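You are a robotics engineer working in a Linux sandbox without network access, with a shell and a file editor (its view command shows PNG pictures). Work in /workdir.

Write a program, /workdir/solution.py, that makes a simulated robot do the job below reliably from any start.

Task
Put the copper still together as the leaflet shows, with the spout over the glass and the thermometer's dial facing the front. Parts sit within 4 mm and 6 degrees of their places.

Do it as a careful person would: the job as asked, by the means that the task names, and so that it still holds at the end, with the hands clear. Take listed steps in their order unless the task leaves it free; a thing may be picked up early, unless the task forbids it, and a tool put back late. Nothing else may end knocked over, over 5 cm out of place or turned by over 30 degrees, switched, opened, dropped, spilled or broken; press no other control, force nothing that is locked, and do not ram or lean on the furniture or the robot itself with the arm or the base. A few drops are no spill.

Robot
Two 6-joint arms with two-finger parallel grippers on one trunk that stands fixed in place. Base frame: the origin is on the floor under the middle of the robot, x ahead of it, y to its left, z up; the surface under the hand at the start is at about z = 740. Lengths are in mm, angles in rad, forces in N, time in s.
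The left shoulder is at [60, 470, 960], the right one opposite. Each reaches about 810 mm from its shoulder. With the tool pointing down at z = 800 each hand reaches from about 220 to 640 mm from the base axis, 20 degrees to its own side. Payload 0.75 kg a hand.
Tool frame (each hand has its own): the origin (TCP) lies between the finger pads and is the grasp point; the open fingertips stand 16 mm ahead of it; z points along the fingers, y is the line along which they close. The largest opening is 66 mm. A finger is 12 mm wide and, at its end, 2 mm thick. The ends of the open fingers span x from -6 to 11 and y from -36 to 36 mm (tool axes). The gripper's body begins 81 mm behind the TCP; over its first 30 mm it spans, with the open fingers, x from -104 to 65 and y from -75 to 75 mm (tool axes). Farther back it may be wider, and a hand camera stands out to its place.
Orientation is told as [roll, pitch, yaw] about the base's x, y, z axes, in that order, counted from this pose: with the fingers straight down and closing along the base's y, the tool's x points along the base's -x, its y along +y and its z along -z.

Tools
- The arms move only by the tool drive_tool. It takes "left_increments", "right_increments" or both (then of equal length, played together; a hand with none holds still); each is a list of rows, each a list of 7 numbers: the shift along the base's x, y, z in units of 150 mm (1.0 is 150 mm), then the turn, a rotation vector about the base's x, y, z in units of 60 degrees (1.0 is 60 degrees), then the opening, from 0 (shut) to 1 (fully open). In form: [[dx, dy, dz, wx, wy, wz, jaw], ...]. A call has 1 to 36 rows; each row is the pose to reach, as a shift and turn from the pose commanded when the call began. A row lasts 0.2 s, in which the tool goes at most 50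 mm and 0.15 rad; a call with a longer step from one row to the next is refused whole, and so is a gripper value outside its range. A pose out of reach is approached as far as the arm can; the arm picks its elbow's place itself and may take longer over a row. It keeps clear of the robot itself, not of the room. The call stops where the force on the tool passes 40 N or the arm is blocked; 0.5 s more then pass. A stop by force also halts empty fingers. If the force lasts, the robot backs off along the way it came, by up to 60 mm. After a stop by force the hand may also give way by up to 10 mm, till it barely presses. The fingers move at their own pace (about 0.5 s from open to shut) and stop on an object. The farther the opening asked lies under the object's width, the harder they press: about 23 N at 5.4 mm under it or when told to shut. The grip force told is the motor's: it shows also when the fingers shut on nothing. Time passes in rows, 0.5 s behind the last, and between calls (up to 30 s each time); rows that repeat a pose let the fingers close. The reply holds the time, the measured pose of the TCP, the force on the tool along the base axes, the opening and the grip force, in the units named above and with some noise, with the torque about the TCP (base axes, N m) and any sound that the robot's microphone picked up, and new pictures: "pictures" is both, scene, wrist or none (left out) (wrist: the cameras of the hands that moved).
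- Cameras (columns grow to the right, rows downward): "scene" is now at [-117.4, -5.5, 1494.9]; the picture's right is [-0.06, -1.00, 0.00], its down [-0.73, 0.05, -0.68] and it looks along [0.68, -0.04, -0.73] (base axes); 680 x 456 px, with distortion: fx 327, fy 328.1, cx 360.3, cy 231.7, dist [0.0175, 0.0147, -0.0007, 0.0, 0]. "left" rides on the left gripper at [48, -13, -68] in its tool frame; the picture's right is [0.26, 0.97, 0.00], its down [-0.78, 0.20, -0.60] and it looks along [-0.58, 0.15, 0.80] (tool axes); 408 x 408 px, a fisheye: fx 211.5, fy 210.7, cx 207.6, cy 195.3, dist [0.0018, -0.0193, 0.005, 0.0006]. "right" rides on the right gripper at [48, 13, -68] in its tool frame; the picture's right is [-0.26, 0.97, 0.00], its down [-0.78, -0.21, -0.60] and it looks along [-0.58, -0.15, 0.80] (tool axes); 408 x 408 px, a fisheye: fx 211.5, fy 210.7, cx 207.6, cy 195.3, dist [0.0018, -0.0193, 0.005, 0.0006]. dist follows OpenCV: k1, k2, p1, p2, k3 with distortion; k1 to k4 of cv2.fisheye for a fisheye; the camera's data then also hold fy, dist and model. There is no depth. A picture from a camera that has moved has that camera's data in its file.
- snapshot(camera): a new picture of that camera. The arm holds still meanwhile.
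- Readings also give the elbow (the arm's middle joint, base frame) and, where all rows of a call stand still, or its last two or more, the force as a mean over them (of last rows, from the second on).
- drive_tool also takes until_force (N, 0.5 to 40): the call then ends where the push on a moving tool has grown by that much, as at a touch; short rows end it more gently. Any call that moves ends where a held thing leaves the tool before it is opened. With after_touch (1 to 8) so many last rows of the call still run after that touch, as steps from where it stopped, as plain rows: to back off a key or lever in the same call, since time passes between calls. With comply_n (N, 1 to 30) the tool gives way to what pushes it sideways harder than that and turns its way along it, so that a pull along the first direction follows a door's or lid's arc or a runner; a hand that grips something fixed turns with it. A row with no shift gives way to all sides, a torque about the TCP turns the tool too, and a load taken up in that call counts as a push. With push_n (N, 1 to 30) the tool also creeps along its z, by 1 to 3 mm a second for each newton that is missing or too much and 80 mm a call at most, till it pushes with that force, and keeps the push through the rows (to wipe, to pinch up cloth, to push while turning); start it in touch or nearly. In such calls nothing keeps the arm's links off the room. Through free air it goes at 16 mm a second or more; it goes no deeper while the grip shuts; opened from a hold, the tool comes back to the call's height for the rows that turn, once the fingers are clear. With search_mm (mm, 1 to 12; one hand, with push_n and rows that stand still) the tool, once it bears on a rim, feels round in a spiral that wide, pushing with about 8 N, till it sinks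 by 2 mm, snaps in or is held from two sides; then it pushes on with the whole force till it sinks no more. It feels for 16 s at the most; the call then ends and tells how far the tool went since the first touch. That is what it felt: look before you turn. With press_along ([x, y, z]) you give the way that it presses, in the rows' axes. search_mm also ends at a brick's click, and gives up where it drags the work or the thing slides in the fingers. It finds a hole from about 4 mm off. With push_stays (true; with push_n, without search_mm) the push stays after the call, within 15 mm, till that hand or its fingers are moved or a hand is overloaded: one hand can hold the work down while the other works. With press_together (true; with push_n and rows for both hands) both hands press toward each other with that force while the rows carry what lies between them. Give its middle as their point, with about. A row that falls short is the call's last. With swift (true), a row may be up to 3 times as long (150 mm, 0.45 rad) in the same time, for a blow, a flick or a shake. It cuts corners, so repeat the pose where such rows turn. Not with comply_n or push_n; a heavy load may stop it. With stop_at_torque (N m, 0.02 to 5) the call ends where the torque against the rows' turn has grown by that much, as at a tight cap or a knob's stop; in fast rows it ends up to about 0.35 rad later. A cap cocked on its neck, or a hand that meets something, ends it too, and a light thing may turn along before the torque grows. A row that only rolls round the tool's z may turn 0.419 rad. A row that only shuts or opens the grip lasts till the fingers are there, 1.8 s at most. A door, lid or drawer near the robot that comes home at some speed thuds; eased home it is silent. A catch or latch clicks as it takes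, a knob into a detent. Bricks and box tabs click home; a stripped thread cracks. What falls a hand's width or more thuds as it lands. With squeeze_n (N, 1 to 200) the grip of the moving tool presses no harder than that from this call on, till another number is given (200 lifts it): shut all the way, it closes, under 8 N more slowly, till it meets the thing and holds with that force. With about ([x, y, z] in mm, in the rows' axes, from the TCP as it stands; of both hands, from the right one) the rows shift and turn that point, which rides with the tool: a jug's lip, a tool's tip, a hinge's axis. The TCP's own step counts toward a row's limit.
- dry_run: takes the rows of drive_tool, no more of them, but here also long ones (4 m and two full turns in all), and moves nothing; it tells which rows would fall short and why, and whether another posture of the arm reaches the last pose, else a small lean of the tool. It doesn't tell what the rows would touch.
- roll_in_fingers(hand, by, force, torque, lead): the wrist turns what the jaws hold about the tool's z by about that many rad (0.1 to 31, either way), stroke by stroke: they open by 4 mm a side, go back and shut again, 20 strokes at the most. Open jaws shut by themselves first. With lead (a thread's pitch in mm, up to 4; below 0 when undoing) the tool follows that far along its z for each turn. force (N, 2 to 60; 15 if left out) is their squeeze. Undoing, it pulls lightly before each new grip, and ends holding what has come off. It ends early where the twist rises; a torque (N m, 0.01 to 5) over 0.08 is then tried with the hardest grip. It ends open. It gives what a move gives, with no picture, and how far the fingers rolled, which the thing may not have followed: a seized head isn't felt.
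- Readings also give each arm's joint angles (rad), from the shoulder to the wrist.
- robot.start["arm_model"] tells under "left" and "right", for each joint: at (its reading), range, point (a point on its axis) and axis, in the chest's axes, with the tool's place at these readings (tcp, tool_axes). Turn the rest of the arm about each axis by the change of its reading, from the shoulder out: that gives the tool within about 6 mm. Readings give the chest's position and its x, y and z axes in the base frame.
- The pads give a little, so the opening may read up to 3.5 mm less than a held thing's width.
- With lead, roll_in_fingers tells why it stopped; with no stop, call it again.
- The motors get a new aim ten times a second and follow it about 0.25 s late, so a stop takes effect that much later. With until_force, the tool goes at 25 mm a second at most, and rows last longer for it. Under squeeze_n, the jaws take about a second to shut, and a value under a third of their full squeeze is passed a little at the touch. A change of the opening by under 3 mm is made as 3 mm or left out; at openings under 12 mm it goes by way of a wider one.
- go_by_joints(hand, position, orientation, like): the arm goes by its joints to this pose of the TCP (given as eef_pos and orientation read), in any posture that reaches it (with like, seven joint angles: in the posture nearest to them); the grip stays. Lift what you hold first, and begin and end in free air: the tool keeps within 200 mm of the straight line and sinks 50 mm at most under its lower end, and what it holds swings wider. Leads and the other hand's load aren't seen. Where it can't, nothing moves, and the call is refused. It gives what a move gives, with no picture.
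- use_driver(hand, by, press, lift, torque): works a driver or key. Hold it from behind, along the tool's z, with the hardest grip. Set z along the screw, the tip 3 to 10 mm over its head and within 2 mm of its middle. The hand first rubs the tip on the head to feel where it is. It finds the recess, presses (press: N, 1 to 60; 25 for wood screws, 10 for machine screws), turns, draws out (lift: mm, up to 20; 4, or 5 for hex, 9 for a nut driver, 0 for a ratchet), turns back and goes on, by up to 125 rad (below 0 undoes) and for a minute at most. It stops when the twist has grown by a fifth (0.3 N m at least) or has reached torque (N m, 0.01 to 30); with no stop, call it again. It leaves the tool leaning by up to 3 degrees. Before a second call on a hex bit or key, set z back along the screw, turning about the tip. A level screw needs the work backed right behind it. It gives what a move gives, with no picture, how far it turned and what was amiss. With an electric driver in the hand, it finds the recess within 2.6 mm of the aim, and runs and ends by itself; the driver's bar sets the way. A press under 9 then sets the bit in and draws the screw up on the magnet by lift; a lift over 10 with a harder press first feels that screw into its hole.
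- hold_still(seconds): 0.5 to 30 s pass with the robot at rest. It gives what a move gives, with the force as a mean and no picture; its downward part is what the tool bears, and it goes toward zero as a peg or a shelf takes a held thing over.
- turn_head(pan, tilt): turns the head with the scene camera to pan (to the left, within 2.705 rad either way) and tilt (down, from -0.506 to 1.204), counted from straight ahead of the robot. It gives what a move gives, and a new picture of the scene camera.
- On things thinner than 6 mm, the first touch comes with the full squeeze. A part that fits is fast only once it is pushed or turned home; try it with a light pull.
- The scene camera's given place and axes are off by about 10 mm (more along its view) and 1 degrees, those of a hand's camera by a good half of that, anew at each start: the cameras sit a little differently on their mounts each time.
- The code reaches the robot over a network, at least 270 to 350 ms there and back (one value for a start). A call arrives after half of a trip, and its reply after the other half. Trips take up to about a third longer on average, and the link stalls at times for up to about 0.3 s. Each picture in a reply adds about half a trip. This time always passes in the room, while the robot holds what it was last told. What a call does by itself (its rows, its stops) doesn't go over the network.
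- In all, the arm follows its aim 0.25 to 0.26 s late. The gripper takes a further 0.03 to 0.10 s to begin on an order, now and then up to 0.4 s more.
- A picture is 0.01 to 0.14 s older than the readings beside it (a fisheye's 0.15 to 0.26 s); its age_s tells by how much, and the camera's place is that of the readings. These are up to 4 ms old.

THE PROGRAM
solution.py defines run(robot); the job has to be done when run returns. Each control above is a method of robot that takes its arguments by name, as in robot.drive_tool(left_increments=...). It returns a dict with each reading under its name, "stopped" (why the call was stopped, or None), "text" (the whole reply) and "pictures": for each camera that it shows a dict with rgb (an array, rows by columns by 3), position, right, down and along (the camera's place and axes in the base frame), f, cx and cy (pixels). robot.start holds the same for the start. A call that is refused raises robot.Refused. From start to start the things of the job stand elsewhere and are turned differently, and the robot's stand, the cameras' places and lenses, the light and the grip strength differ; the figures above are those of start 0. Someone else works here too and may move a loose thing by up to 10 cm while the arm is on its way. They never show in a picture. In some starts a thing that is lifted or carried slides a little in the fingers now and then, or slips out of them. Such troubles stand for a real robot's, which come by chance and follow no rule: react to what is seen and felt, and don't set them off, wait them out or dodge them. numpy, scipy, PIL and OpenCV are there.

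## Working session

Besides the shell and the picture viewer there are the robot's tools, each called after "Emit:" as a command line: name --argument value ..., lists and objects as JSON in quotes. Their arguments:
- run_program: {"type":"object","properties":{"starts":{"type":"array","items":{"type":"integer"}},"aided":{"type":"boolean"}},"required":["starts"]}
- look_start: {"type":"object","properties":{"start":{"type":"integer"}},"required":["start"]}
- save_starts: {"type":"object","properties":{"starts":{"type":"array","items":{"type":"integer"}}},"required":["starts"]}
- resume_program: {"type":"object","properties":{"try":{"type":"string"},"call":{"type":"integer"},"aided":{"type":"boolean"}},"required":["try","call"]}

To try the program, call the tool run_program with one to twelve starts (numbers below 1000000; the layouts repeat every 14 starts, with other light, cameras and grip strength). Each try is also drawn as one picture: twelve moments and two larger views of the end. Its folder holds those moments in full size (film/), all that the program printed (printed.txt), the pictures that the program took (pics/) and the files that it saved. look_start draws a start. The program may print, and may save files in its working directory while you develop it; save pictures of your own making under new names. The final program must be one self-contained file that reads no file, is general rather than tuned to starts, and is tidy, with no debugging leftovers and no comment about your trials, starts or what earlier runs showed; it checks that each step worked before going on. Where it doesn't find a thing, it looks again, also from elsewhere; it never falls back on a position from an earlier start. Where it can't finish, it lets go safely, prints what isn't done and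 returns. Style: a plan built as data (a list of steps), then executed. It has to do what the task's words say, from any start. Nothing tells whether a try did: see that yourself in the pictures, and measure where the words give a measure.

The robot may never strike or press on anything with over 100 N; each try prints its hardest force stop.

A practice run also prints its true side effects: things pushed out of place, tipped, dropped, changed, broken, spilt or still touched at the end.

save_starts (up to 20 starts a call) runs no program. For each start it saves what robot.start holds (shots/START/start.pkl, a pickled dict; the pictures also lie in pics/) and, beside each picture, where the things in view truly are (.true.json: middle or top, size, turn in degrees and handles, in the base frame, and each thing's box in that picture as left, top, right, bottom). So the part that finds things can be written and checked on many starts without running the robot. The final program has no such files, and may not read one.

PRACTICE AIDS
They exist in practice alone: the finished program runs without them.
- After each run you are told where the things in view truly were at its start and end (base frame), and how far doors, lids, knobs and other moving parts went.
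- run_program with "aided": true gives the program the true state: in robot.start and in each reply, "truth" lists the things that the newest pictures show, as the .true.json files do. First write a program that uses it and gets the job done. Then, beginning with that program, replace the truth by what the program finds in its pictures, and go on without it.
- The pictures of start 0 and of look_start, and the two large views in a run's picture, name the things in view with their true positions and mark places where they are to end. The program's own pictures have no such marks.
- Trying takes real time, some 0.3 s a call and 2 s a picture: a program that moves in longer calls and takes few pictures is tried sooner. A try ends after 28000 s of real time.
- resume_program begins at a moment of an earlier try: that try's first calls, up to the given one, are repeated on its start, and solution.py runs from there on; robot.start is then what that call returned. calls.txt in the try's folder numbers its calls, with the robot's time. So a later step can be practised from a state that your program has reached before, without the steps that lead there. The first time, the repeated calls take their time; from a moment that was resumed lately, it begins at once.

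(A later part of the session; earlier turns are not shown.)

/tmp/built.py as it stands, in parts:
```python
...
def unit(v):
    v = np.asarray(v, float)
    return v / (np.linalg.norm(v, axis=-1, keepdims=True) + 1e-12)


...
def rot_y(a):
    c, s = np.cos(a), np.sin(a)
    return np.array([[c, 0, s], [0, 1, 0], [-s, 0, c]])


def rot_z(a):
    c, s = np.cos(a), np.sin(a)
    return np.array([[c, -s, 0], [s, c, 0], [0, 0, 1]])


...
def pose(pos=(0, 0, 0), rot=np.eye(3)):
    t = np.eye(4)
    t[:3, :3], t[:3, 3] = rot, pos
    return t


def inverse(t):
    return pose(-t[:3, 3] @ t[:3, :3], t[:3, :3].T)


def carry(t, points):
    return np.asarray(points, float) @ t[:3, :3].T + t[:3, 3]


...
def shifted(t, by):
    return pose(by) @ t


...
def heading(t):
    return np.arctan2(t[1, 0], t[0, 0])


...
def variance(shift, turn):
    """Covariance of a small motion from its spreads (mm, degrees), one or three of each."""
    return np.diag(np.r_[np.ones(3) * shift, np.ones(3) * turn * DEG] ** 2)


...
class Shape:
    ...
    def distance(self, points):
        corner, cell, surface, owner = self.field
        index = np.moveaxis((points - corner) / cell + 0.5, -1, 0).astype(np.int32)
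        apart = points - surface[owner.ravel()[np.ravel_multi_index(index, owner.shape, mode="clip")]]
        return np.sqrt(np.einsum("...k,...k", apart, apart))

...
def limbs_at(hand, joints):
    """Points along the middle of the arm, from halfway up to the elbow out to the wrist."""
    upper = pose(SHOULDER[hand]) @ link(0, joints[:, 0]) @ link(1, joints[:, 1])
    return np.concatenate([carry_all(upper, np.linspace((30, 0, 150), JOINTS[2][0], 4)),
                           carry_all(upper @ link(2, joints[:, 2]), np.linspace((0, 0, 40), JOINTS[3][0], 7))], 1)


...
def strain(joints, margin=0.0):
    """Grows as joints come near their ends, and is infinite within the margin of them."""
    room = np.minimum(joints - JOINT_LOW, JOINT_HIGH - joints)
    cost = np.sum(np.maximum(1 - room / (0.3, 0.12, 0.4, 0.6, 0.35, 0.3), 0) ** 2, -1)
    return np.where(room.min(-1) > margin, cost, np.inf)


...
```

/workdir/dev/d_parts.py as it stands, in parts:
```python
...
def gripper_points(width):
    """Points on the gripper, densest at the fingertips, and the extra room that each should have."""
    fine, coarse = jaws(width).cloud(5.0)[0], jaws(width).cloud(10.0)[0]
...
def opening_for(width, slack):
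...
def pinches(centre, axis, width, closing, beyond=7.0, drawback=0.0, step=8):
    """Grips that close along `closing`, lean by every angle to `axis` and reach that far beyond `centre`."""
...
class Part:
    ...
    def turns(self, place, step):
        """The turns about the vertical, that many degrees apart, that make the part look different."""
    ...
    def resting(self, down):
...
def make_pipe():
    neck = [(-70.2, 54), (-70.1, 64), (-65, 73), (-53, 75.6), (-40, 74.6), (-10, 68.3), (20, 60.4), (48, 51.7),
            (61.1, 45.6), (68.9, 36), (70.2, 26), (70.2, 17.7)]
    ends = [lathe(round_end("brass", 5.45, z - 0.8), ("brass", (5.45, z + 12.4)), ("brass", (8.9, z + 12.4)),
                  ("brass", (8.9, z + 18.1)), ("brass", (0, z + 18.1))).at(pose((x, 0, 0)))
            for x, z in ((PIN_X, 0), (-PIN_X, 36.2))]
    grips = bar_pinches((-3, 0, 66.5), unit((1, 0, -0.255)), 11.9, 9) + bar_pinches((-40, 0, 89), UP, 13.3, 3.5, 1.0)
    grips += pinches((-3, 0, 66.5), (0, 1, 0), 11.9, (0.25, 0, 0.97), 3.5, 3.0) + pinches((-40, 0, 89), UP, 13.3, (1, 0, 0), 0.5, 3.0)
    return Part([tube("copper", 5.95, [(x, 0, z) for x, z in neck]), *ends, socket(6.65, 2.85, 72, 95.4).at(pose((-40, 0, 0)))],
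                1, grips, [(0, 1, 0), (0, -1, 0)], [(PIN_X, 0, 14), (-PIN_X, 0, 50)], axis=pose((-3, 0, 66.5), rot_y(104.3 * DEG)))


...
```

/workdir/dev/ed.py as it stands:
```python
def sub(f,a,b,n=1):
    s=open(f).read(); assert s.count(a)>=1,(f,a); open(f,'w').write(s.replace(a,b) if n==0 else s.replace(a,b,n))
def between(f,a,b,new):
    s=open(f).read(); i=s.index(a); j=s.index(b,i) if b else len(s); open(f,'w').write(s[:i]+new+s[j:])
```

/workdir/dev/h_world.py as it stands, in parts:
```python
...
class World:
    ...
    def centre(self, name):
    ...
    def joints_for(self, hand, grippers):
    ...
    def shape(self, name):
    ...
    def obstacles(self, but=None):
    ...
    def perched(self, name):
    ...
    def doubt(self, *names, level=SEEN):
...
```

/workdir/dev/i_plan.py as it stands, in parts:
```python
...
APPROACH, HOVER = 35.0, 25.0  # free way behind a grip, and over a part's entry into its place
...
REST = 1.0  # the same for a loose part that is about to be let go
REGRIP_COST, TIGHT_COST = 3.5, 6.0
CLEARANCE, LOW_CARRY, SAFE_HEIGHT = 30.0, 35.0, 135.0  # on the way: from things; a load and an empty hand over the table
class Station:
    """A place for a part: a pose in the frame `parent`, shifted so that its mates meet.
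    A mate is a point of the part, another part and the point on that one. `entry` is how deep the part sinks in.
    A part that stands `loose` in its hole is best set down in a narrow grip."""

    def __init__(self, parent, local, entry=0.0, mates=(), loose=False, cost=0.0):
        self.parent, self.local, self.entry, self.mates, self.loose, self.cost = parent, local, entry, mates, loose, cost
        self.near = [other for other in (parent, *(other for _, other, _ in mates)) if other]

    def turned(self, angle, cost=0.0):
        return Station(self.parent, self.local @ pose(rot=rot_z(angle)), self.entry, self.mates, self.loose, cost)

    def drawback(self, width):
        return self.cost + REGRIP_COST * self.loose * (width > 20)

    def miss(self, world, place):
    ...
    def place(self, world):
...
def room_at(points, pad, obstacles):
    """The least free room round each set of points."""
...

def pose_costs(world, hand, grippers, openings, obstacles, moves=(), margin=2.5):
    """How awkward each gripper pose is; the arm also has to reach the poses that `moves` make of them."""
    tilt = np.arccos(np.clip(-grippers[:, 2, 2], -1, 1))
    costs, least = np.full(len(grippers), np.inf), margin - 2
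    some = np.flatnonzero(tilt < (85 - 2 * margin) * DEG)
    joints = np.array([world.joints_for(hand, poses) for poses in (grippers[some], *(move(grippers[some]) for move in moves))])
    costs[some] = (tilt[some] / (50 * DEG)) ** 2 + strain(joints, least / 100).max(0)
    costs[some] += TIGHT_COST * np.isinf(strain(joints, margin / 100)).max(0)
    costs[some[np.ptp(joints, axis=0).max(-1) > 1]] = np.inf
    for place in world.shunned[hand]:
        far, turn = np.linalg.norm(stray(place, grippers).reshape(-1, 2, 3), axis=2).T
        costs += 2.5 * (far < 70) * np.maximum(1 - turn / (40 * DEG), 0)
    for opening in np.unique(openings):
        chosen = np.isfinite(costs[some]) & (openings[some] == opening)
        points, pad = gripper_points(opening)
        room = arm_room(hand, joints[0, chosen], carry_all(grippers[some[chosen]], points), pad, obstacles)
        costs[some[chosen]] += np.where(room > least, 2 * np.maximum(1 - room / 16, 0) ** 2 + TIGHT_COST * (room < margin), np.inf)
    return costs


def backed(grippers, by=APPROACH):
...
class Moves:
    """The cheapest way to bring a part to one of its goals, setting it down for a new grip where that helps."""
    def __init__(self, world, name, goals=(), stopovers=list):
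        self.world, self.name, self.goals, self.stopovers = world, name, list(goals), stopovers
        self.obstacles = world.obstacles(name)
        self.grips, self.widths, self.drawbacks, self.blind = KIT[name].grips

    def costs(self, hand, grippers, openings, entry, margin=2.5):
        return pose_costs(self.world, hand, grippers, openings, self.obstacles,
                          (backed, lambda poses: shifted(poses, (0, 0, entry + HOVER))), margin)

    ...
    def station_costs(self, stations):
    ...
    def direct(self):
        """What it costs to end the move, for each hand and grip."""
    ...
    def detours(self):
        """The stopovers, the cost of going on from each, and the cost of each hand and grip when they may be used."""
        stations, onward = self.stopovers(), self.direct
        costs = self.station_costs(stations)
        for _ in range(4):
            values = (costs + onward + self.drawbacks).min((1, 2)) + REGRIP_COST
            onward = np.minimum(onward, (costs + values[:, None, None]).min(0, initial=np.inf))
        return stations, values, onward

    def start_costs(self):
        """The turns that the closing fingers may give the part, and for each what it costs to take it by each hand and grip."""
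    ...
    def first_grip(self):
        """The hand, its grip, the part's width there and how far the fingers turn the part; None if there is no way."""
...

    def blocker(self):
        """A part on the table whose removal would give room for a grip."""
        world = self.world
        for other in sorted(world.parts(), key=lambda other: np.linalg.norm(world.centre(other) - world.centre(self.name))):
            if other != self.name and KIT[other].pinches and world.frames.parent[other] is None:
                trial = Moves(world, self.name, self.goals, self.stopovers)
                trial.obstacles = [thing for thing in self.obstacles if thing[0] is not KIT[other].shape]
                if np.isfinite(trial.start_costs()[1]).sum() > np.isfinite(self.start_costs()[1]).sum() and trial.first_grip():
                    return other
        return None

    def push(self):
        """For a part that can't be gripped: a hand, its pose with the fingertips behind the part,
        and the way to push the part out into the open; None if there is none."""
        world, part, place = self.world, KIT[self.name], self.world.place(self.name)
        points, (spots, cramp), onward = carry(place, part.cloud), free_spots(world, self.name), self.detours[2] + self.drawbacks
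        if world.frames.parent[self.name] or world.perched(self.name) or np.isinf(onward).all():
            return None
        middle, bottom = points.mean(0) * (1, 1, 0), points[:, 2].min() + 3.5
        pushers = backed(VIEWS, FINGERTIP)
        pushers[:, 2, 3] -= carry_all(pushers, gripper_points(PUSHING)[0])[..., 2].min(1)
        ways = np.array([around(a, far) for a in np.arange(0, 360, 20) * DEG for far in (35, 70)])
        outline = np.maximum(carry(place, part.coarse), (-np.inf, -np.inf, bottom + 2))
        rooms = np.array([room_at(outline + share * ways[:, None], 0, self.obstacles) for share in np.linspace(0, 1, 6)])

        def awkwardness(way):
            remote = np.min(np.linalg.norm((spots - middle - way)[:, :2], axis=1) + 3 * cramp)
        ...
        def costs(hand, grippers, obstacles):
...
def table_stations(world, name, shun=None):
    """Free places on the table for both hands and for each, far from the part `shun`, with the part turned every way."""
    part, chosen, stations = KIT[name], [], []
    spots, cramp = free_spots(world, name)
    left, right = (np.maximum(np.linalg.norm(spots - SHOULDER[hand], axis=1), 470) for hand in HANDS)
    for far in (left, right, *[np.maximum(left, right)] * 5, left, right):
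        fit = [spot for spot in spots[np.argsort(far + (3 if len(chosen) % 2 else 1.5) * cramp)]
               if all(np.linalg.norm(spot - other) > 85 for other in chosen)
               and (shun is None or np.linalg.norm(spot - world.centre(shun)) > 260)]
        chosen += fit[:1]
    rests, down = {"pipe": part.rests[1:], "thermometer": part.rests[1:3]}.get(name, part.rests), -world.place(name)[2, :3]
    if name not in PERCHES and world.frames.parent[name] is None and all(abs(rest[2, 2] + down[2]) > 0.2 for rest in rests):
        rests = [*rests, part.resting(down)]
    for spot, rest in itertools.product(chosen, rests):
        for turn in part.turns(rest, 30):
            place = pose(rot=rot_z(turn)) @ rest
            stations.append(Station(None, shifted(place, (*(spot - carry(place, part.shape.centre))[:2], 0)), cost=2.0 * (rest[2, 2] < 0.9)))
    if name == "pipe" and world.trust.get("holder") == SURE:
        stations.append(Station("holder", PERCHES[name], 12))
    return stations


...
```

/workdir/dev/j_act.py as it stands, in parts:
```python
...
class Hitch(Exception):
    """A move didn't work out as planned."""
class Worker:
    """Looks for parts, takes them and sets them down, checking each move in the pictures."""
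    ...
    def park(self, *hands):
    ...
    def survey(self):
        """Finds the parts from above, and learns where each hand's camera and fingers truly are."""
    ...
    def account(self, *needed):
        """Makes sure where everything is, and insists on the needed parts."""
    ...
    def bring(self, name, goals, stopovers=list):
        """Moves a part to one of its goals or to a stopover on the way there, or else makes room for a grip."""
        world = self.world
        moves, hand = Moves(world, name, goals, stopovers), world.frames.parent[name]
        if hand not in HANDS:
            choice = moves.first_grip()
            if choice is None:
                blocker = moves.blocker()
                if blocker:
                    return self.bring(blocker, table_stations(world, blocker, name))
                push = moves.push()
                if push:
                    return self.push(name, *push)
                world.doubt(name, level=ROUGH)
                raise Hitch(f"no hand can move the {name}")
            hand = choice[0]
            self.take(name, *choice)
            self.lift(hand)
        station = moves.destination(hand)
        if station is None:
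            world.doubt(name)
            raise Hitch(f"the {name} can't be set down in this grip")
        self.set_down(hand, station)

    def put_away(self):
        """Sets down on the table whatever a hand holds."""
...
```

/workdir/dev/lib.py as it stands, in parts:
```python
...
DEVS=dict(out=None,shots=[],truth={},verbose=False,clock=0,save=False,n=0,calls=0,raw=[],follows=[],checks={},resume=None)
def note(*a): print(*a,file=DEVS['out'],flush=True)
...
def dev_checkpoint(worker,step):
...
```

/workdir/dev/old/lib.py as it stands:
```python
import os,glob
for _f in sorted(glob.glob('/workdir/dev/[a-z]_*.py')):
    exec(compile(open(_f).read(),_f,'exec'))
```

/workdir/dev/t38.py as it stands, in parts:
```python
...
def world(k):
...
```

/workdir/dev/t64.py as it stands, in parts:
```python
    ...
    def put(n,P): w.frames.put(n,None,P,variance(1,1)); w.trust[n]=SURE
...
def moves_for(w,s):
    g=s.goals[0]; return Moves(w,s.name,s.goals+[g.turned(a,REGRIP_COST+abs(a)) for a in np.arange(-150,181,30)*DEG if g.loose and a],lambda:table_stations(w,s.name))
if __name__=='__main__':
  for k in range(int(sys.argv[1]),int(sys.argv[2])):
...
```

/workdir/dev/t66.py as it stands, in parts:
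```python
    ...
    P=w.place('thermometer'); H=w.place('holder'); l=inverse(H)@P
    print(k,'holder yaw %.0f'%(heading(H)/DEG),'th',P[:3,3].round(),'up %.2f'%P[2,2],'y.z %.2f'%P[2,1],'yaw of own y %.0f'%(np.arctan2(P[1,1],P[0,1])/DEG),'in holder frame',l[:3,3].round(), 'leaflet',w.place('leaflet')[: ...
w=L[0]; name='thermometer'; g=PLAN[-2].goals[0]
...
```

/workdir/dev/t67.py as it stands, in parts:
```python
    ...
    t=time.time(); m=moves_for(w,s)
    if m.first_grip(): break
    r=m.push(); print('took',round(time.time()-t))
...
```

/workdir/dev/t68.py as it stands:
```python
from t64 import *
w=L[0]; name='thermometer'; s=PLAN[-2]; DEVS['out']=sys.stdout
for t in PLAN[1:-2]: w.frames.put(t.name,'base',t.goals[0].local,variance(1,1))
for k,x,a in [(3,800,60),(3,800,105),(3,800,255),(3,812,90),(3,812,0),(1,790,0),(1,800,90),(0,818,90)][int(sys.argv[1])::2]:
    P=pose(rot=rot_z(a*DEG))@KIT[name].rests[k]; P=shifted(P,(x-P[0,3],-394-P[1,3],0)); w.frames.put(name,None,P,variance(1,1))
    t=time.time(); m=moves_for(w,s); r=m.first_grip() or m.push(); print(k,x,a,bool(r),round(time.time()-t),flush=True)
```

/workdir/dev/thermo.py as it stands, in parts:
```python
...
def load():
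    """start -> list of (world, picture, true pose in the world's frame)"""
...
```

```bash
cd /workdir/dev; cat > e1.py <<'E'
from ed import *
sub('i_plan.py','points[:, 2].min() + 3.5','max(points[:, 2].min(), TABLE_Z) + 3.5')
sub('i_plan.py','moves=(), margin=2.5):','moves=(), margin=2.5, caution=1.0):')
sub('i_plan.py','points), pad, obstacles)\n        costs[some[chosen]]','points), caution * pad, obstacles)\n        costs[some[chosen]]')
sub('i_plan.py','''        self.obstacles = world.obstacles(name)
''','''        self.obstacles, self.caution = world.obstacles(name), 1.0
''')
sub('i_plan.py','(0, 0, entry + HOVER))), margin)','(0, 0, entry + HOVER))), margin, self.caution)')
sub('i_plan.py','''    def blocker(self):''','''    def tight_grip(self):
        """Like `first_grip`, but with the gripper's body hardly clear of other things."""
        self.caution = 0.25
        choice, self.caution = self.first_grip(), 1.0
        return choice

    def blocker(self):''')
between('j_act.py','''            choice = moves.first_grip()
            if choice is None:''','''            hand = choice[0]''','''            choice = moves.first_grip()
            if choice is None and (blocker := moves.blocker()):
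                return self.bring(blocker, table_stations(world, blocker, name))
            choice = choice or moves.tight_grip()
            if choice is None and (push := moves.push()):
                return self.push(name, *push)
            if choice is None:
                world.doubt(name, level=ROUGH)
                raise Hitch(f"no hand can move the {name}")
''')
sub('t67.py','if m.first_grip(): break','if m.first_grip() or print("tight?") or m.tight_grip(): break')
sub('t68.py','m.first_grip() or m.push()','m.first_grip() or m.tight_grip() or m.push()')
E
PYTHONPATH=. python e1.py; (timeout 500 python t67.py 027_116 thermometer & timeout 500 python t67.py 027_125 pipe > /tmp/o2; wait; cat /tmp/o2) | grep -v runs/;  (timeout 400 python t68.py 0 & timeout 400 python t68.py 1 > /tmp/o2; wait; cat /tmp/o2)
```

```text
tight?
took 28
tight?
  plan push pipe: right way [-70.   0.   0.] awkward 364 cost 3.4 tilt 32 height 4 behind 15
took 15
  plan pipe: right cost 15.8 of 15.8 (direct inf) width 13.3 swivel 0 tilt 14
  plan push thermometer: right way [  6.1 -34.5   0. ] awkward 688 cost 6.3 tilt 48 height 25 behind 15
3 800 60 True 19
  plan push thermometer: right way [ 6.1 34.5  0. ] awkward 695 cost 9.4 tilt 56 height 25 behind 15
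3 800 255 True 18
3 812 0 False 19
1 800 90 False 18
  plan push thermometer: right way [ 6.1 34.5  0. ] awkward 695 cost 5.3 tilt 56 height 25 behind 15
3 800 105 True 19
3 812 90 False 20
1 790 0 False 19
  plan push thermometer: right way [-6.1 34.5  0. ] awkward 701 cost 8.4 tilt 56 height 42 behind 15
0 818 90 True 17
```

```bash
cd /workdir/dev; cat > t69.py <<'E'
from t64 import *
worker=pickle.load(open('../runs/027_start116/c489.pkl','rb'))[0]; w=worker.world; w.shunned={h:[] for h in HANDS}; name='thermometer'
m=moves_for(w,PLAN[-2]); on=m.detours[2]
G,W,_,_=KIT[name].grips; g=w.place(name)@G; q=w.joints_for('right',g); ok=np.isfinite(strain(q,0.005))&(g[:,2,2]<-0.17)
for k in np.flatnonzero(ok):
    pts,pad=gripper_points(opening_for(W[k],TAKING)); c=carry(g[k],pts); d=KIT['holder'].shape.distance(carry(inverse(w.place('holder')),c)); t=2*(c[:,2]-TABLE_Z)
    if (t-.25*pad).min()>-2 and d.min()>-3: print(k,W[k],'tilt %.0f holder %.1f'%(np.arccos(-g[k][2,2])/DEG,d.min()),pts[d.argmin()],'table %.1f'%(t-.25*pad).min(),'onward %.1f'%on[1,k],'q',strain(w.joints_for('right',backed(g[k])),0.005).round(1),strain(w.joints_for('right',shifted(g[k],37*UP)),0.005).round(1), 'limbs',room_at(limbs_at('right',q[k][None]),LIMB_RADIUS,m.obstacles))
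E
timeout 300 python t69.py | head -20
```

```text
1147 33.4 tilt 48 holder 0.6 [ 68. -15. -72.] table 0.1 onward 11.5 q 0.2 0.1 limbs [45.]
1148 33.4 tilt 40 holder 0.7 [ 28.  -42.  -58.5] table 0.8 onward 7.6 q 0.0 0.1 limbs [45.]
1158 33.4 tilt 40 holder 0.6 [-22.6  39.5 -58. ] table 2.3 onward 4.6 q 0.0 0.1 limbs [45.]
1237 33.4 tilt 48 holder 0.8 [ 10.7 -49.  -80. ] table 2.3 onward 11.5 q 0.2 0.1 limbs [45.]
1238 33.4 tilt 40 holder 0.8 [ 28.  -42.  -58.5] table 3.3 onward 7.6 q 0.0 0.1 limbs [45.]
1327 33.4 tilt 48 holder 0.6 [ 10.7 -49.  -80. ] table 0.1 onward 11.9 q inf 0.7 limbs [45.]
1328 33.4 tilt 40 holder 1.0 [ 15.  -48.3 -44. ] table 0.7 onward 12.0 q 0.2 0.0 limbs [45.]
1338 33.4 tilt 40 holder 0.6 [-12.  42. -50.] table 2.3 onward 8.9 q 0.9 inf limbs [45.]
1418 33.4 tilt 40 holder 1.2 [ 28.  -31.5 -55. ] table 3.3 onward 11.9 q 0.2 0.0 limbs [45.]
1428 33.4 tilt 40 holder 0.9 [-23.   47.7 -58. ] table -0.3 onward 10.1 q 0.1 0.0 limbs [45.]
1486 33.4 tilt 48 holder 0.5 [ 15.9 -47.7 -58. ] table 0.1 onward 12.9 q 0.7 0.3 limbs [45.]
1487 33.4 tilt 40 holder 0.5 [ -0.6 -52.5 -53.4] table 0.8 onward 13.1 q 0.1 0.0 limbs [45.]
1497 33.4 tilt 40 holder 1.0 [-23.   47.7 -58. ] table 2.4 onward 9.8 q 0.1 0.0 limbs [45.]
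1556 33.4 tilt 48 holder 0.5 [ -0.6 -52.5 -66.3] table 2.4 onward 12.7 q 0.7 0.3 limbs [45.]
1557 33.4 tilt 40 holder 0.7 [ 20.2 -48.3 -48.4] table 3.4 onward 12.8 q 0.1 0.0 limbs [45.]
1670 33.4 tilt 47 holder 8.8 [ -0.6 -52.5 -53.4] table 2.5 onward 16.4 q 0.0 0.1 limbs [17.8]
```

```bash
cd /workdir/dev; cat > t70.py <<'E'
# which remedy does a dropped part need? t70.py first last
from t64 import *
import copy
def dropped(seed):
    r=np.random.default_rng(seed); w=world(seed%14); k=r.integers(1,9); s=PLAN[k]; name=s.name; part=KIT[name]
    if 'leaflet' not in w.trust: w.frames.put('leaflet',None,pose((760,0,TABLE_Z)),variance(1,1)); w.trust['leaflet']=SURE
    for t in PLAN[1:k]: w.frames.put(t.name,'base',t.goals[0].local,variance(1,1))
    a,b=w.centre(name),s.goals[0].place(w)[:3,3]; rests=part.rests[1:] if name in PERCHES else part.rests+([part.resting((1,0,0))] if name in('glass','pot','bucket') else [])
    for _ in range(200):
        u=r.uniform(); c=a+(b-a)*u+r.normal(0,45,3); P=pose(rot=rot_z(r.uniform(0,6.3)))@rests[r.integers(len(rests))]; P=shifted(P,(c-carry(P,part.shape.centre))*(1,1,0)); pts=carry(P,part.coarse)
        if all(sh.distance(carry(inverse(Q),pts)).min()>3 and np.linalg.norm((carry(Q,sh.centre)-c)[:2])>30 for sh,Q in w.obstacles(name)) and np.any(np.abs(carry(inverse(w.place('base')),c)[:2])>(165,72)) and np.any(np.abs(carry(inverse(w.place('holder')),c)[:2])>(117,32)): break
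    w.frames.put(name,None,P,variance(1,1)); w.touched.add(name); return w,s
if __name__=='__main__':
  for k in range(int(sys.argv[1]),int(sys.argv[2])):
    w,s=dropped(k); DEVS['out']=io.StringIO(); how=[]; p=w.centre(s.name); z=w.place(s.name)[2,2]
    for _ in range(3):
        m=moves_for(w,s)
        if m.first_grip(): how.append('grip'); break
        if b:=m.blocker(): how.append('blocker '+b); break
        if m.tight_grip(): how.append('tight'); break
        r=m.push(); how.append('push' if r else 'NONE')
        if not r: break
        w.frames.put(s.name,None,shifted(w.place(s.name),r[2]-8*unit(r[2])),variance(1,1))
    print(k,s.name,f'{p[0]:.0f},{p[1]:.0f} up {z:.1f}',' '.join(how),flush=True)
E
(timeout 570 python t70.py 0 200 > /tmp/o1 & timeout 570 python t70.py 200 400 > /tmp/o2; wait); cat /tmp/o1 /tmp/o2 | wc -l; cat /tmp/o1 /tmp/o2 | grep -v '[0-9] grip$'
```

```text
117
26 pipe 659,-160 up 0.0 NONE
48 trivet 705,186 up 0.3 push grip
50 pipe 495,-208 up 0.0 push push push
208 thermometer 757,-234 up 0.5 push grip
214 burner 723,147 up 1.0 blocker trivet
218 glass 552,-83 up 0.0 blocker bucket
240 thermometer 750,-389 up 0.5 push grip
```

```bash
cd /workdir/dev; cat > e1.py <<'E'
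from ed import *
sub('i_plan.py','moves=(), margin=2.5, caution=1.0):','moves=(), margin=2.5):')
sub('i_plan.py','caution * pad','pad')
sub('i_plan.py','self.obstacles, self.caution = world.obstacles(name), 1.0','self.obstacles = world.obstacles(name)')
sub('i_plan.py',', margin, self.caution)',', margin)')
between('i_plan.py','    def tight_grip(self):','    def blocker(self):','')
sub('j_act.py','''            choice = choice or moves.tight_grip()
''','')
sub('t67.py',' or print("tight?") or m.tight_grip()','')
sub('t68.py',' or m.tight_grip()','')
sub('t70.py',"        if m.tight_grip(): how.append('tight'); break\n",'')
sub('t70.py',"k=r.integers(1,9); s","k=int(sys.argv[3]) if len(sys.argv)>3 else r.integers(1,9); s")
sub('t70.py',"u=r.uniform(); c","u=r.beta(.5,.5); c")
sub('d_parts.py','''    grips += pinches((-3, 0, 66.5), (0, 1, 0), 11.9, (0.25, 0, 0.97), 3.5, 3.0) + pinches((-40, 0, 89), UP, 13.3, (1, 0, 0), 0.5, 3.0)
''','''    grips += pinches((-40, 0, 89), UP, 13.3, (1, 0, 0), 0.5, 3.0)
    for x, z, slope, width, drawback in ((-3, 66.5, 14.5, 11.9, 3), (34, 56, 17, 11.9, 6), (62, 44.4, 42, 12.5, 9), (-63, 73.5, -30, 12.8, 9)):
        grips += pinches((x, 0, z), (0, 1, 0), width, rot_y(slope * DEG) @ UP, 3.5, drawback)
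''')
E
PYTHONPATH=. python e1.py; (timeout 560 python t70.py 0 200 7 > /tmp/o1 & timeout 560 python t70.py 200 400 7 > /tmp/o2; wait); cat /tmp/o1 /tmp/o2 | wc -l; cat /tmp/o1 /tmp/o2 | grep -v '[0-9] grip$'
```

```text
48
1 pipe 621,-149 up 0.0 NONE
6 pipe 502,-254 up 0.0 push push push
12 pipe 621,-89 up 0.0 NONE
13 pipe 611,-215 up 0.0 push push push
26 pipe 546,-63 up 0.0 push push push
204 pipe 528,-153 up 0.0 push push push
206 pipe 700,-278 up 0.0 push push push
208 pipe 319,-135 up 0.0 push NONE
209 pipe 528,-222 up 0.0 push push push
```

```bash
cd /workdir/dev; cat > t71.py <<'E'
from t70 import *
for k in map(int,sys.argv[4:]):
    w,s=dropped(k); DEVS['out']=sys.stdout; m=moves_for(w,s); st=m.start_costs()[1][0]; on=m.detours[2]; G,W,D,_=KIT['pipe'].grips
    print(k,'pipe',w.centre('pipe')[:2],'x axis',w.place('pipe')[:3,0],'z',w.place('pipe')[:3,2],'holder',w.place('holder')[:2,3],'base',w.place('base')[:2,3],round(heading(w.place('base'))/DEG),'starts',np.isfinite(st).sum(1),'onward',np.isfinite(on).sum(1),'both',np.isfinite(st+on).sum(1),'direct',np.isfinite(m.direct).sum(1),'stations',np.isfinite(m.detours[1]).sum(),len(m.detours[1]),m.detours[1].min().round(1))
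    m.push()
E
(timeout 560 python t71.py 0 0 7 6 26 1 13 > /tmp/o1 & timeout 560 python t71.py 0 0 7 204 209 12 208 > /tmp/o2; wait); cat /tmp/o1 /tmp/o2
```

```text
6 pipe [ 501.6 -254.4] x axis [-1.   0.3  0. ] z [0.3 1.  0. ] holder [ 624. -283.] base [436.  13.] 10 starts [ 0 53] onward [456 641] both [0 0] direct [374 365] stations 109 217 5.0
  plan push pipe: right way [-65.8  23.9   0. ] awkward 412 cost 1.5 tilt 56 height 9 behind 15
26 pipe [545.7 -63. ] x axis [ 0.2 -1.   0. ] z [1.  0.2 0. ] holder [ 593. -246.] base [ 395. -114.] -59 starts [0 0] onward [403 846] both [0 0] direct [170 637] stations 210 217 4.7
  plan push pipe: left way [53.6 45.   0. ] awkward 425 cost 4.5 tilt 56 height 6 behind 15
1 pipe [ 621.2 -148.8] x axis [1.  0.1 0. ] z [-0.1  1.   0. ] holder [ 613. -273.] base [458.  39.] -27 starts [0 0] onward [639 620] both [0 0] direct [444 211] stations 217 217 5.0
13 pipe [ 611.1 -215.2] x axis [-0.9  0.4  0. ] z [0.4 0.9 0. ] holder [ 647. -280.] base [346. -73.] -98 starts [ 0 30] onward [442 671] both [0 0] direct [361 556] stations 105 217 5.2
  plan push pipe: right way [ -6.1 -34.5   0. ] awkward 552 cost 1.0 tilt 24 height 4 behind 15
204 pipe [ 527.9 -152.6] x axis [-0.9  0.5  0. ] z [0.5 0.9 0. ] holder [ 650. -213.] base [377.  28.] -2 starts [ 0 39] onward [789 555] both [0 0] direct [584 397] stations 157 217 4.4
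  plan push pipe: right way [-35.  -60.6   0. ] awkward 416 cost 0.8 tilt 8 height 4 behind 15
209 pipe [ 528.  -222.1] x axis [-0. -1.  0.] z [-1.  0.  0.] holder [ 647. -280.] base [346. -73.] -98 starts [ 0 65] onward [442 671] both [0 0] direct [361 556] stations 105 217 5.2
  plan push pipe: right way [-35.  -60.6   0. ] awkward 430 cost 0.9 tilt 8 height 4 behind 15
12 pipe [621.2 -89. ] x axis [1.  0.2 0. ] z [-0.2  1.   0. ] holder [ 593. -246.] base [ 395. -114.] -59 starts [0 0] onward [403 846] both [0 0] direct [170 637] stations 210 217 4.7
208 pipe [ 319.4 -135.3] x axis [0.2 1.  0. ] z [-1.   0.2  0. ] holder [ 593. -246.] base [ 395. -114.] -59 starts [0 0] onward [403 846] both [0 0] direct [170 637] stations 210 217 4.7
  plan push pipe: right way [35.  60.6  0. ] awkward 653 cost 5.4 tilt 56 height 6 behind 15
```

```bash
cd /workdir/dev; cat > t72.py <<'E'
from t64 import *
G,W,D,_=KIT['pipe'].grips; s=PLAN[7]
ang=np.arctan2(-G[:,1,2],-G[:,2,2])/DEG   # tool's lean from own z toward +y
for k in map(int,sys.argv[1:]):
    w=world(k)
    for t in PLAN[1:7]: w.frames.put(t.name,'base',t.goals[0].local,variance(1,1))
    m=moves_for(w,s); stations,values,on=m.detours; c=m.station_costs(stations); out=[]
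    for side in (1,-1):
        some=[i for i,st in enumerate(stations) if st.parent is None and st.local[2,1]*side>.9]
        well=(W==13.3)&(np.abs(G[:,0,1])>.9)
        ok=np.isfinite(c[some]).any((0,1))&well
        f=lambda a:'%.0f..%.0f'%(a.min(),a.max()) if len(a) else '-'
        out.append(f"side {side} value {values[some].min():.1f} table leans {f(ang[ok])}")
    print(k,'yaw %.0f'%(heading(w.place('base'))/DEG),*out,'| goal leans',[f(ang[well&np.isfinite(m.direct[h])]) for h in (0,1)],'holder',[f(ang[well&np.isfinite(c[-1][h])]) for h in (0,1)],flush=True)
E
(timeout 560 python t72.py 0 1 2 3 4 5 6 > /tmp/o1 & timeout 560 python t72.py 7 8 9 10 11 12 13 > /tmp/o2; wait); cat /tmp/o1 /tmp/o2
```

```text
0 yaw 87 side 1 value 9.7 table leans 40..105 side -1 value 15.9 table leans -104..-40 | goal leans ['54..80', '-54..80'] holder ['-', '-63..-15']
1 yaw -27 side 1 value 9.7 table leans 40..105 side -1 value 10.7 table leans -104..-40 | goal leans ['8..80', '-71..-30'] holder ['-', '-72..-8']
2 yaw 0 side 1 value 9.7 table leans 40..105 side -1 value 10.5 table leans -104..-40 | goal leans ['23..80', '-80..-0'] holder ['-', '-71..-15']
3 yaw 161 side 1 value 10.6 table leans 40..105 side -1 value 11.0 table leans -104..-40 | goal leans ['-80..-38', '46..72'] holder ['-', '-72..-15']
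4 yaw 174 side 1 value 9.7 table leans 40..105 side -1 value 10.6 table leans -104..-40 | goal leans ['-80..-38', '23..80'] holder ['-', '-72..-15']
5 yaw 90 side 1 value 9.7 table leans 40..105 side -1 value 16.7 table leans -104..-40 | goal leans ['15..80', '-15..80'] holder ['-', '-63..-15']
6 yaw 10 side 1 value 9.9 table leans 40..105 side -1 value 10.5 table leans -104..-40 | goal leans ['15..80', '-80..-15'] holder ['-', '-71..-8']
7 yaw -160 side 1 value 10.5 table leans 40..105 side -1 value 10.5 table leans -104..-40 | goal leans ['-72..-32', '23..80'] holder ['-', '-72..-23']
8 yaw -2 side 1 value 9.7 table leans 40..105 side -1 value 10.5 table leans -104..-40 | goal leans ['-8..80', '-80..-15'] holder ['-', '-72..-23']
9 yaw -151 side 1 value 12.0 table leans 40..105 side -1 value 10.6 table leans -104..-40 | goal leans ['-72..-24', '54..80'] holder ['-', '-72..-8']
10 yaw 0 side 1 value 9.7 table leans 40..105 side -1 value 10.5 table leans -104..-40 | goal leans ['15..80', '-80..-15'] holder ['-', '-71..-0']
11 yaw -76 side 1 value 16.1 table leans 40..105 side -1 value 10.5 table leans -104..-40 | goal leans ['-72..-38', '-72..23'] holder ['-', '-72..-15']
12 yaw -59 side 1 value 16.3 table leans 40..105 side -1 value 10.5 table leans -104..-40 | goal leans ['-71..71', '-72..8'] holder ['-', '-32..-8']
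13 yaw -98 side 1 value inf table leans 40..105 side -1 value 10.5 table leans -104..-40 | goal leans ['-80..-15', '-80..-8'] holder ['-', '-80..-23']
```

```bash
cd /workdir/dev; cat > t71.py <<'E'
from t70 import *
for k in map(int,sys.argv[4:]):
    w,s=dropped(k); DEVS['out']=sys.stdout; m=moves_for(w,s); stations,values,on=m.detours; G,W,D,_=KIT['pipe'].grips; c=m.station_costs(stations)
    print(k,w.place('pipe')[:3,:3],[ (st.parent, st.local[2,1].round(1)) for st in stations[:1]+stations[12:13]])
    for i in range(0,216,12): print(carry(stations[i].local,KIT['pipe'].shape.centre)[:2],stations[i].local[2,1].round(),values[i:i+12].min().round(1),np.isfinite(c[i:i+12]).any(0).sum(1),np.isfinite(c[i:i+12]+m.direct).any(0).sum(1))
E
timeout 560 python t71.py 0 0 7 6
```

```text
6 [[-1.  -0.   0.3]
 [ 0.3 -0.   1. ]
 [ 0.   1.   0. ]] [(None, np.float64(-1.0)), (None, np.float64(1.0))]
[360. 260.] -1.0 inf [124   0] [0 0]
[360. 260.] 1.0 9.9 [113   0] [31  0]
[ 340. -440.] -1.0 10.5 [  0 124] [ 0 44]
[ 340. -440.] 1.0 inf [  0 113] [0 0]
[ 320. -200.] -1.0 10.5 [  0 124] [ 0 44]
[ 320. -200.] 1.0 inf [  0 113] [0 0]
[ 420. -220.] -1.0 10.5 [  0 124] [ 0 44]
[ 420. -220.] 1.0 inf [  0 113] [0 0]
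[300. 180.] -1.0 inf [124   0] [0 0]
[300. 180.] 1.0 9.9 [113   0] [31  0]
[440. 220.] -1.0 inf [124   0] [0 0]
[440. 220.] 1.0 9.9 [113   0] [31  0]
[ 340. -300.] -1.0 10.5 [  0 124] [ 0 44]
[ 340. -300.] 1.0 inf [  0 113] [0 0]
[340. 400.] -1.0 inf [124   0] [0 0]
[340. 400.] 1.0 9.9 [113   0] [31  0]
[ 460. -440.] -1.0 10.5 [  0 124] [ 0 44]
[ 460. -440.] 1.0 inf [  0 113] [0 0]
```

```bash
cd /workdir/dev; cat > e1.py <<'E'
from ed import *
sub('i_plan.py','''    A part that stands `loose` in its hole is best set down in a narrow grip."""

    def __init__(self, parent, local, entry=0.0, mates=(), loose=False, cost=0.0):
        self.parent, self.local, self.entry, self.mates, self.loose, self.cost = parent, local, entry, mates, loose, cost
''','''    A part that stands `loose` in its hole is best set down in a narrow grip. One that is set down leaning `tips_to` another station."""

    def __init__(self, parent, local, entry=0.0, mates=(), loose=False, cost=0.0, tips_to=None):
        self.parent, self.local, self.entry, self.mates, self.loose, self.cost = parent, local, entry, mates, loose, cost
        self.outcome = tips_to or self
''')
sub('i_plan.py','''        costs = self.station_costs(stations)
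        for _ in range(4):
            values = (costs + onward + self.drawbacks).min((1, 2)) + REGRIP_COST
''','''        costs, outcomes = self.station_costs(stations), [stations.index(station.outcome) for station in stations]
        for _ in range(4):
            values = (costs + onward + self.drawbacks).min((1, 2))[outcomes] + REGRIP_COST
''')
between('i_plan.py','''    for spot, rest in itertools.product(chosen, rests):''','''    if name == "pipe" and world.trust''','''
    def put(rest, spot, turn):
        place = pose(rot=rot_z(turn)) @ rest
        return shifted(place, (*(spot - carry(place, part.shape.centre))[:2], 0))

    for spot, rest in itertools.product(chosen, rests):
        for turn in part.turns(rest, 30):
            stations.append(Station(None, put(rest, spot, turn), cost=2.0 * (rest[2, 2] < 0.9)))
            if name == "pipe" and not world.perched(name):
                on_pins = part.resting((-0.23, -0.42 * rest[2, 1], -0.88))
                stations.append(Station(None, put(on_pins, spot, turn), cost=TIPPING_COST, tips_to=stations[-1]))
''')
sub('i_plan.py','REGRIP_COST, TIGHT_COST = 3.5, 6.0','REGRIP_COST, TIGHT_COST, TIPPING_COST = 3.5, 6.0, 14.0')
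E
PYTHONPATH=. python e1.py; cat > t73.py <<'E'
from t70 import *
for k in map(int,sys.argv[4:]):
    w,s=dropped(k); DEVS['out']=io.StringIO(); how=[]; p=w.centre(s.name); t=time.time()
    for _ in range(4):
        m=moves_for(w,s)
        if m.first_grip(): how.append('grip'); break
        if b:=m.blocker(): how.append('blocker '+b); break
        r=m.push(); how.append('push' if r else 'NONE')
        if not r: break
        w.frames.put(s.name,None,shifted(w.place(s.name),r[2]-8*unit(r[2])),variance(1,1))
    print(k,s.name,f'{p[0]:.0f},{p[1]:.0f}',' '.join(how),round(time.time()-t),'s',DEVS['out'].getvalue()[-260:],flush=True)
E
(timeout 560 python t73.py 0 0 7 6 26 1 13 206 > /tmp/o1 & timeout 560 python t73.py 0 0 7 204 209 12 208 > /tmp/o2; wait); cat /tmp/o1 /tmp/o2
```

```text
6 pipe 502,-254 grip 39 s   plan pipe: right cost 37.8 of 37.8 (direct inf) width 13.3 swivel 0 tilt 2

26 pipe 546,-63 push push push grip 139 s  push pipe: left way [-35.   0.   0.] awkward 425 cost 7.4 tilt 56 height 6 behind 15
  plan push pipe: right way [-35.   60.6   0. ] awkward 261 cost 6.0 tilt 32 height 4 behind 24
  plan pipe: left cost 11.6 of 11.6 (direct 11.6) width 11.9 swivel 0 tilt 52

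1 pipe 621,-149 NONE 35 s 
13 pipe 611,-215 grip 30 s   plan pipe: right cost 44.3 of 44.3 (direct inf) width 11.9 swivel 0 tilt 16

206 pipe 700,-278 push push push push 127 s ight way [ 6.1 34.5  0. ] awkward 667 cost 0.9 tilt 24 height 4 behind 15
  plan push pipe: right way [-6.1 34.5  0. ] awkward 665 cost 1.1 tilt 32 height 4 behind 15
  plan push pipe: right way [ 6.1 34.5  0. ] awkward 679 cost 1.1 tilt 32 height 4 behind 15

204 pipe 528,-153 grip 36 s   plan pipe: right cost 42.7 of 42.7 (direct inf) width 13.3 swivel 0 tilt 12

209 pipe 528,-222 grip 33 s   plan pipe: right cost 42.6 of 42.6 (direct inf) width 13.3 swivel 0 tilt 12

12 pipe 621,-89 NONE 40 s 
208 pipe 319,-135 push NONE 165 s   plan push pipe: right way [35.  60.6  0. ] awkward 653 cost 5.4 tilt 56 height 6 behind 15
```

```bash
cd /workdir/dev; cat > job4.py <<'E'
import lib
from lib import *
def push(wk,name):
    w=wk.world; s=[s for s in PLAN[1:-1] if s.name==name][0]; g=s.goals[0]
    m=Moves(w,s.name,s.goals+[g.turned(a,REGRIP_COST+abs(a)) for a in np.arange(-150,181,30)*DEG if g.loose and a],lambda:table_stations(w,s.name))
    r=m.push(); a=dict(DEVS['truth'].get(name,{}))
    if not r: note('EXP no push',name); return
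    wk.push(name,*r); wk.account(name); b=DEVS['truth'][name]
    note('EXP push',name,'way',r[2],'true move',np.subtract(b['centre'],a['centre']),'tilt',a['tilt'],b['tilt'],'yaw',a['yaw'],b['yaw'])
def job(robot):
    wk=Worker(robot); w=wk.world; DEVS['worker']=wk; wk.survey()
    for name in ('thermometer','pipe','flip','flip','burner','trivet'):
        if time.time()-DEVS['t0']>1500: break
        try:
            wk.put_away(); wk.account(name.replace('flip','pipe')); dev_checkpoint(wk,Survey)
            if name=='flip':
                side=w.place('pipe')[2,1]
                wk.bring('pipe',[s for s in table_stations(w,'pipe') if s.outcome is not s and s.outcome.local[2,1]*side<0],lambda:table_stations(w,'pipe')); wk.account('pipe')
                note('EXP flip',side,w.place('pipe')[2,1]); continue
            if name=='pipe' and w.perched(name): wk.bring(name,[s for s in table_stations(w,name) if s.parent is None],lambda:table_stations(w,name)); wk.account(name)
            push(wk,name)
        except Hitch as h: note('HITCH',h)
    wk.put_away(); wk.park(*HANDS)
E
python -c "import job4"
```

```text
(no output)
```

Emit:
run_program --starts '[130,135,129]' --aided true

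```text
start 130: the program ran to its end; ended at 733 s after 207 calls; force stops 0; side effects: none; picture: runs/029_start130/film.png
truly, at the start (base frame, mm): still base middle [446.0, -23.0, 779.0], turned 174.0 degrees; spirit burner middle [780.0, 299.0, 758.0], turned -91.0 degrees; iron trivet middle [656.0, 232.0, 769.0], turned -97.0 degrees; copper pot middle [482.0, 225.0, 784.0], turned -13.0 degrees; onion head middle [517.0, 395.0, 779.0], turned -128.0 degrees; tasting glass middle [539.0, -379.0, 764.0], turned -66.0 degrees; cooling bucket middle [516.0, -263.0, 792.0], turned 109.0 degrees; swan neck pipe middle [657.0, -292.0, 799.0], turned -92.0 degrees; dial thermometer middle [610.0, -480.0, 746.0], turned -95.0 degrees
truly, at the end (base frame, mm): still base middle [446.0, -23.0, 779.0], turned 174.0 degrees; spirit burner middle [780.0, 299.0, 758.0], turned -91.0 degrees; iron trivet middle [656.0, 232.0, 769.0], turned -97.0 degrees; copper pot middle [482.0, 225.0, 784.0], turned -13.0 degrees; onion head middle [517.0, 395.0, 779.0], turned -128.0 degrees; tasting glass middle [539.0, -379.0, 764.0], turned -66.0 degrees; cooling bucket middle [516.0, -263.0, 792.0], turned 109.0 degrees; swan neck pipe middle [658.0, -292.0, 799.0], turned -92.0 degrees; dial thermometer middle [546.0, -458.0, 746.0], turned -96.0 degrees

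start 135: the program ran to its end; ended at 640 s after 178 calls; force stops 0; side effects: none; picture: runs/029_start135/film.png
truly, at the start (base frame, mm): still base middle [451.0, -3.0, 779.0], turned -151.0 degrees; spirit burner middle [714.0, 337.0, 758.0], turned -85.0 degrees; iron trivet middle [607.0, 230.0, 769.0], turned 2.0 degrees; copper pot middle [388.0, 275.0, 784.0], turned 6.0 degrees; onion head middle [405.0, 522.0, 779.0], turned -28.0 degrees; tasting glass middle [517.0, -371.0, 764.0], turned -89.0 degrees; cooling bucket middle [323.0, -254.0, 792.0], turned 135.0 degrees; swan neck pipe middle [626.0, -294.0, 799.0], turned -107.0 degrees; dial thermometer middle [642.0, -468.0, 746.0], turned -52.0 degrees; pipe holder middle [618.0, -321.0, 770.0], turned -107.0 degrees
truly, at the end (base frame, mm): still base middle [451.0, -3.0, 779.0], turned -151.0 degrees; spirit burner middle [652.0, 361.0, 758.0], turned -86.0 degrees; iron trivet middle [588.0, 261.0, 769.0], turned 3.0 degrees; copper pot middle [388.0, 275.0, 784.0], turned 6.0 degrees; onion head middle [405.0, 522.0, 779.0], turned -28.0 degrees; tasting glass middle [517.0, -371.0, 764.0], turned -89.0 degrees; cooling bucket middle [323.0, -254.0, 792.0], turned 135.0 degrees; swan neck pipe middle [627.0, -296.0, 799.0], turned -106.0 degrees; dial thermometer middle [575.0, -468.0, 746.0], turned -55.0 degrees

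start 129: the program ran to its end; ended at 749 s after 203 calls; force stops 0; side effects: ws dial on the floor; ws dial broken; picture: runs/029_start129/film.png
truly, at the start (base frame, mm): still base middle [481.0, 88.0, 779.0], turned 161.0 degrees; spirit burner middle [552.0, 271.0, 758.0], turned -162.0 degrees; iron trivet middle [581.0, 391.0, 769.0], turned 95.0 degrees; copper pot middle [316.0, 359.0, 784.0], turned -61.0 degrees; onion head middle [757.0, 501.0, 779.0], turned 84.0 degrees; tasting glass middle [500.0, -302.0, 764.0], turned -58.0 degrees; cooling bucket middle [457.0, -133.0, 792.0], turned 96.0 degrees; swan neck pipe middle [613.0, -203.0, 799.0], turned -93.0 degrees; dial thermometer middle [597.0, -479.0, 753.0], turned 87.0 degrees; pipe holder middle [612.0, -230.0, 770.0], turned -93.0 degrees
truly, at the end (base frame, mm): still base middle [481.0, 88.0, 779.0], turned 161.0 degrees; spirit burner middle [605.0, 230.0, 758.0], turned -157.0 degrees; iron trivet middle [596.0, 368.0, 769.0], turned 96.0 degrees; copper pot middle [316.0, 359.0, 784.0], turned -61.0 degrees; onion head middle [757.0, 501.0, 779.0], turned 84.0 degrees; tasting glass middle [511.0, -253.0, 764.0], turned -59.0 degrees; cooling bucket middle [457.0, -133.0, 792.0], turned 96.0 degrees; swan neck pipe middle [615.0, -202.0, 799.0], turned -93.0 degrees
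```

```bash
cd /workdir/runs; for s in 130 135 129; do echo == $s; grep -E "EXP|HITCH|plan p|behind \[|pushed|propped|Error|SOUND|END" 029_start$s/out.txt | cut -c1-170; done
```

```text
== 130
  plan push thermometer: right way [-65.8  23.9   0. ] awkward 364 cost 0.7 tilt 8 height 4 behind 15
    behind [0.3 1.  1. ] [-10.0, 0.9, 2.2]
    pushed [ 1.6 -0.4  0.8] [8.6, 0.1, -3.3]
EXP push thermometer way [-73.3  26.7   0. ] true move [-64.  22.   0.] tilt 90 90 yaw -95.0 -96.0
  plan pipe: right cost 6.3 of 6.3 (direct 6.3) width 13.3 swivel 0 tilt 48
  plan push pipe: right way [ 32.9 -12.    0. ] awkward 230 cost 1.3 tilt 0 height 4 behind 15
    behind [-1.4 -0.3  0.2] [1.1, 0.6, 2.6]
    pushed [ 0.2 -0.4  0.2] [-5.3, -1.1, 1.8]
EXP push pipe way [ 40.4 -14.7   0. ] true move [ 34. -16.   0.] tilt 93 93 yaw 179.0 177.0
  plan pipe: right cost 29.1 of 29.1 (direct inf) width 13.3 swivel 0 tilt 52
EXP flip -0.9992698062061687 0.002998965441111989
HITCH no hand can move the pipe
  plan push burner: left way [-65.8  23.9   0. ] awkward 246 cost 6.6 tilt 56 height 25 behind 15
    behind [ 0.3 -0.2 -0.5] [-8.4, 0.8, 3.7]
    pushed [ 0.5 -0.9  1.5] [8.4, -1.4, -6.8]
EXP push burner way [-73.3  26.7   0. ] true move [0. 0. 0.] tilt 0 0 yaw -91.0 -91.0
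  plan push trivet: left way [-53.6  45.    0. ] awkward 271 cost 1.9 tilt 48 height 49 behind 15
    behind [2.5 1.2 1. ] [-10.8, 3.1, 2.4]
    pushed [-0.1 -0.1  2.8] [8.9, -3.3, -4.9]
EXP push trivet way [-59.8  50.1   0. ] true move [0. 0. 0.] tilt 0 0 yaw -97.0 -97.0
END clock 732.5 real 740 cpu 245
== 135
  plan push thermometer: right way [-70.   0.   0.] awkward 323 cost 0.8 tilt 8 height 4 behind 15
    behind [0.6 2.2 1. ] [-12.9, 0.0, 2.6]
    pushed [ 0.6 -0.4  1.3] [9.1, -1.3, -2.7]
EXP push thermometer way [-78.   0.   0.] true move [-67.   0.   0.] tilt 90 90 yaw -52.0 -55.0
  plan pipe: right cost 5.5 of 5.5 (direct 5.5) width 13.3 swivel 0 tilt 48
  plan push pipe: right way [-32.9  12.    0. ] awkward 343 cost 0.6 tilt 0 height 4 behind 15
    behind [ 0.5 -0.3  0.1] [2.9, -1.5, 2.7]
    pushed [2.  0.8 1.4] [6.5, -0.3, -3.7]
EXP push pipe way [-40.4  14.7   0. ] true move [-30.  14.   0.] tilt 93 93 yaw 150.0 150.0
  plan pipe: right cost 25.9 of 25.9 (direct inf) width 13.3 swivel 0 tilt 21
EXP flip -0.9981112135451754 0.001156475811419467
HITCH no hand can move the pipe
  plan push burner: left way [-65.8  23.9   0. ] awkward 67 cost 0.8 tilt 32 height 25 behind 15
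    behind [ 0.3 -1.4  1.1] [-13.3, 3.2, 1.0]
    pushed [ 1.5 -0.1  2.2] [8.4, -1.1, -1.9]
EXP push burner way [-73.3  26.7   0. ] true move [-62.  24.   0.] tilt 0 0 yaw -85.0 -86.0
  plan push trivet: left way [-17.5  30.3   0. ] awkward 2 cost 0.7 tilt 24 height 49 behind 15
    behind [0.2 1.2 0.1] [-10.7, 4.4, 2.0]
    pushed [ 0.8 -1.9  2.7] [10.6, -4.2, -1.2]
EXP push trivet way [-21.5  37.2   0. ] true move [-19.  31.   0.] tilt 0 0 yaw 2.0 3.0
END clock 639.8 real 653 cpu 217
== 129
  plan push thermometer: right way [ 6.1 34.5  0. ] awkward 129 cost 0.6 tilt 0 height 4 behind 15
    behind [-0.  -0.8 -0.4] [1.9, 0.3, 2.4]
    pushed [1.4 0.9 0.7] [-8.9, -0.6, 2.2]
SOUND 98 ['heard: thud']
SOUND 100 ['heard: thud, thud, thud, thud']
EXP push thermometer way [ 7.5 42.3  0. ] true move [-1140.   173.  -747.] tilt 62 90 yaw 87.0 32.0
  plan pipe: right cost 5.7 of 5.7 (direct 5.7) width 13.3 swivel 0 tilt 48
  plan push pipe: right way [ 17.5 -30.3   0. ] awkward 334 cost 0.8 tilt 8 height 4 behind 15
    behind [-1.  -0.4 -0.6] [0.9, 1.2, 2.5]
    pushed [1.9 0.8 0.4] [-4.0, 1.2, 2.3]
EXP push pipe way [ 21.5 -37.2   0. ] true move [  4. -27.   0.] tilt 93 93 yaw -180.0 -179.0
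  plan pipe: right cost 27.1 of 27.1 (direct inf) width 13.3 swivel 0 tilt 37
EXP flip -0.9988933222304981 0.00226835037979595
HITCH no hand can move the pipe
  plan push burner: left way [ 53.6 -45.    0. ] awkward 35 cost 0.6 tilt 8 height 4 behind 15
    behind [0.8 0.  1.5] [-5.4, 2.1, 2.0]
    pushed [0.1 1.3 0.9] [-7.6, 3.9, 2.0]
EXP push burner way [ 59.8 -50.1   0. ] true move [ 53. -41.   0.] tilt 0 0 yaw -162.0 -157.0
  plan push trivet: left way [ 17.5 -30.3   0. ] awkward 7 cost 0.7 tilt 16 height 4 behind 15
    behind [0.1 1.  1.4] [-5.8, -0.8, 2.0]
    pushed [ 0.5  1.4 -1. ] [-6.9, -0.3, 1.4]
EXP push trivet way [ 21.5 -37.2   0. ] true move [ 15. -23.   0.] tilt 0 0 yaw 95.0 96.0
END clock 749.0 real 797 cpu 294
```

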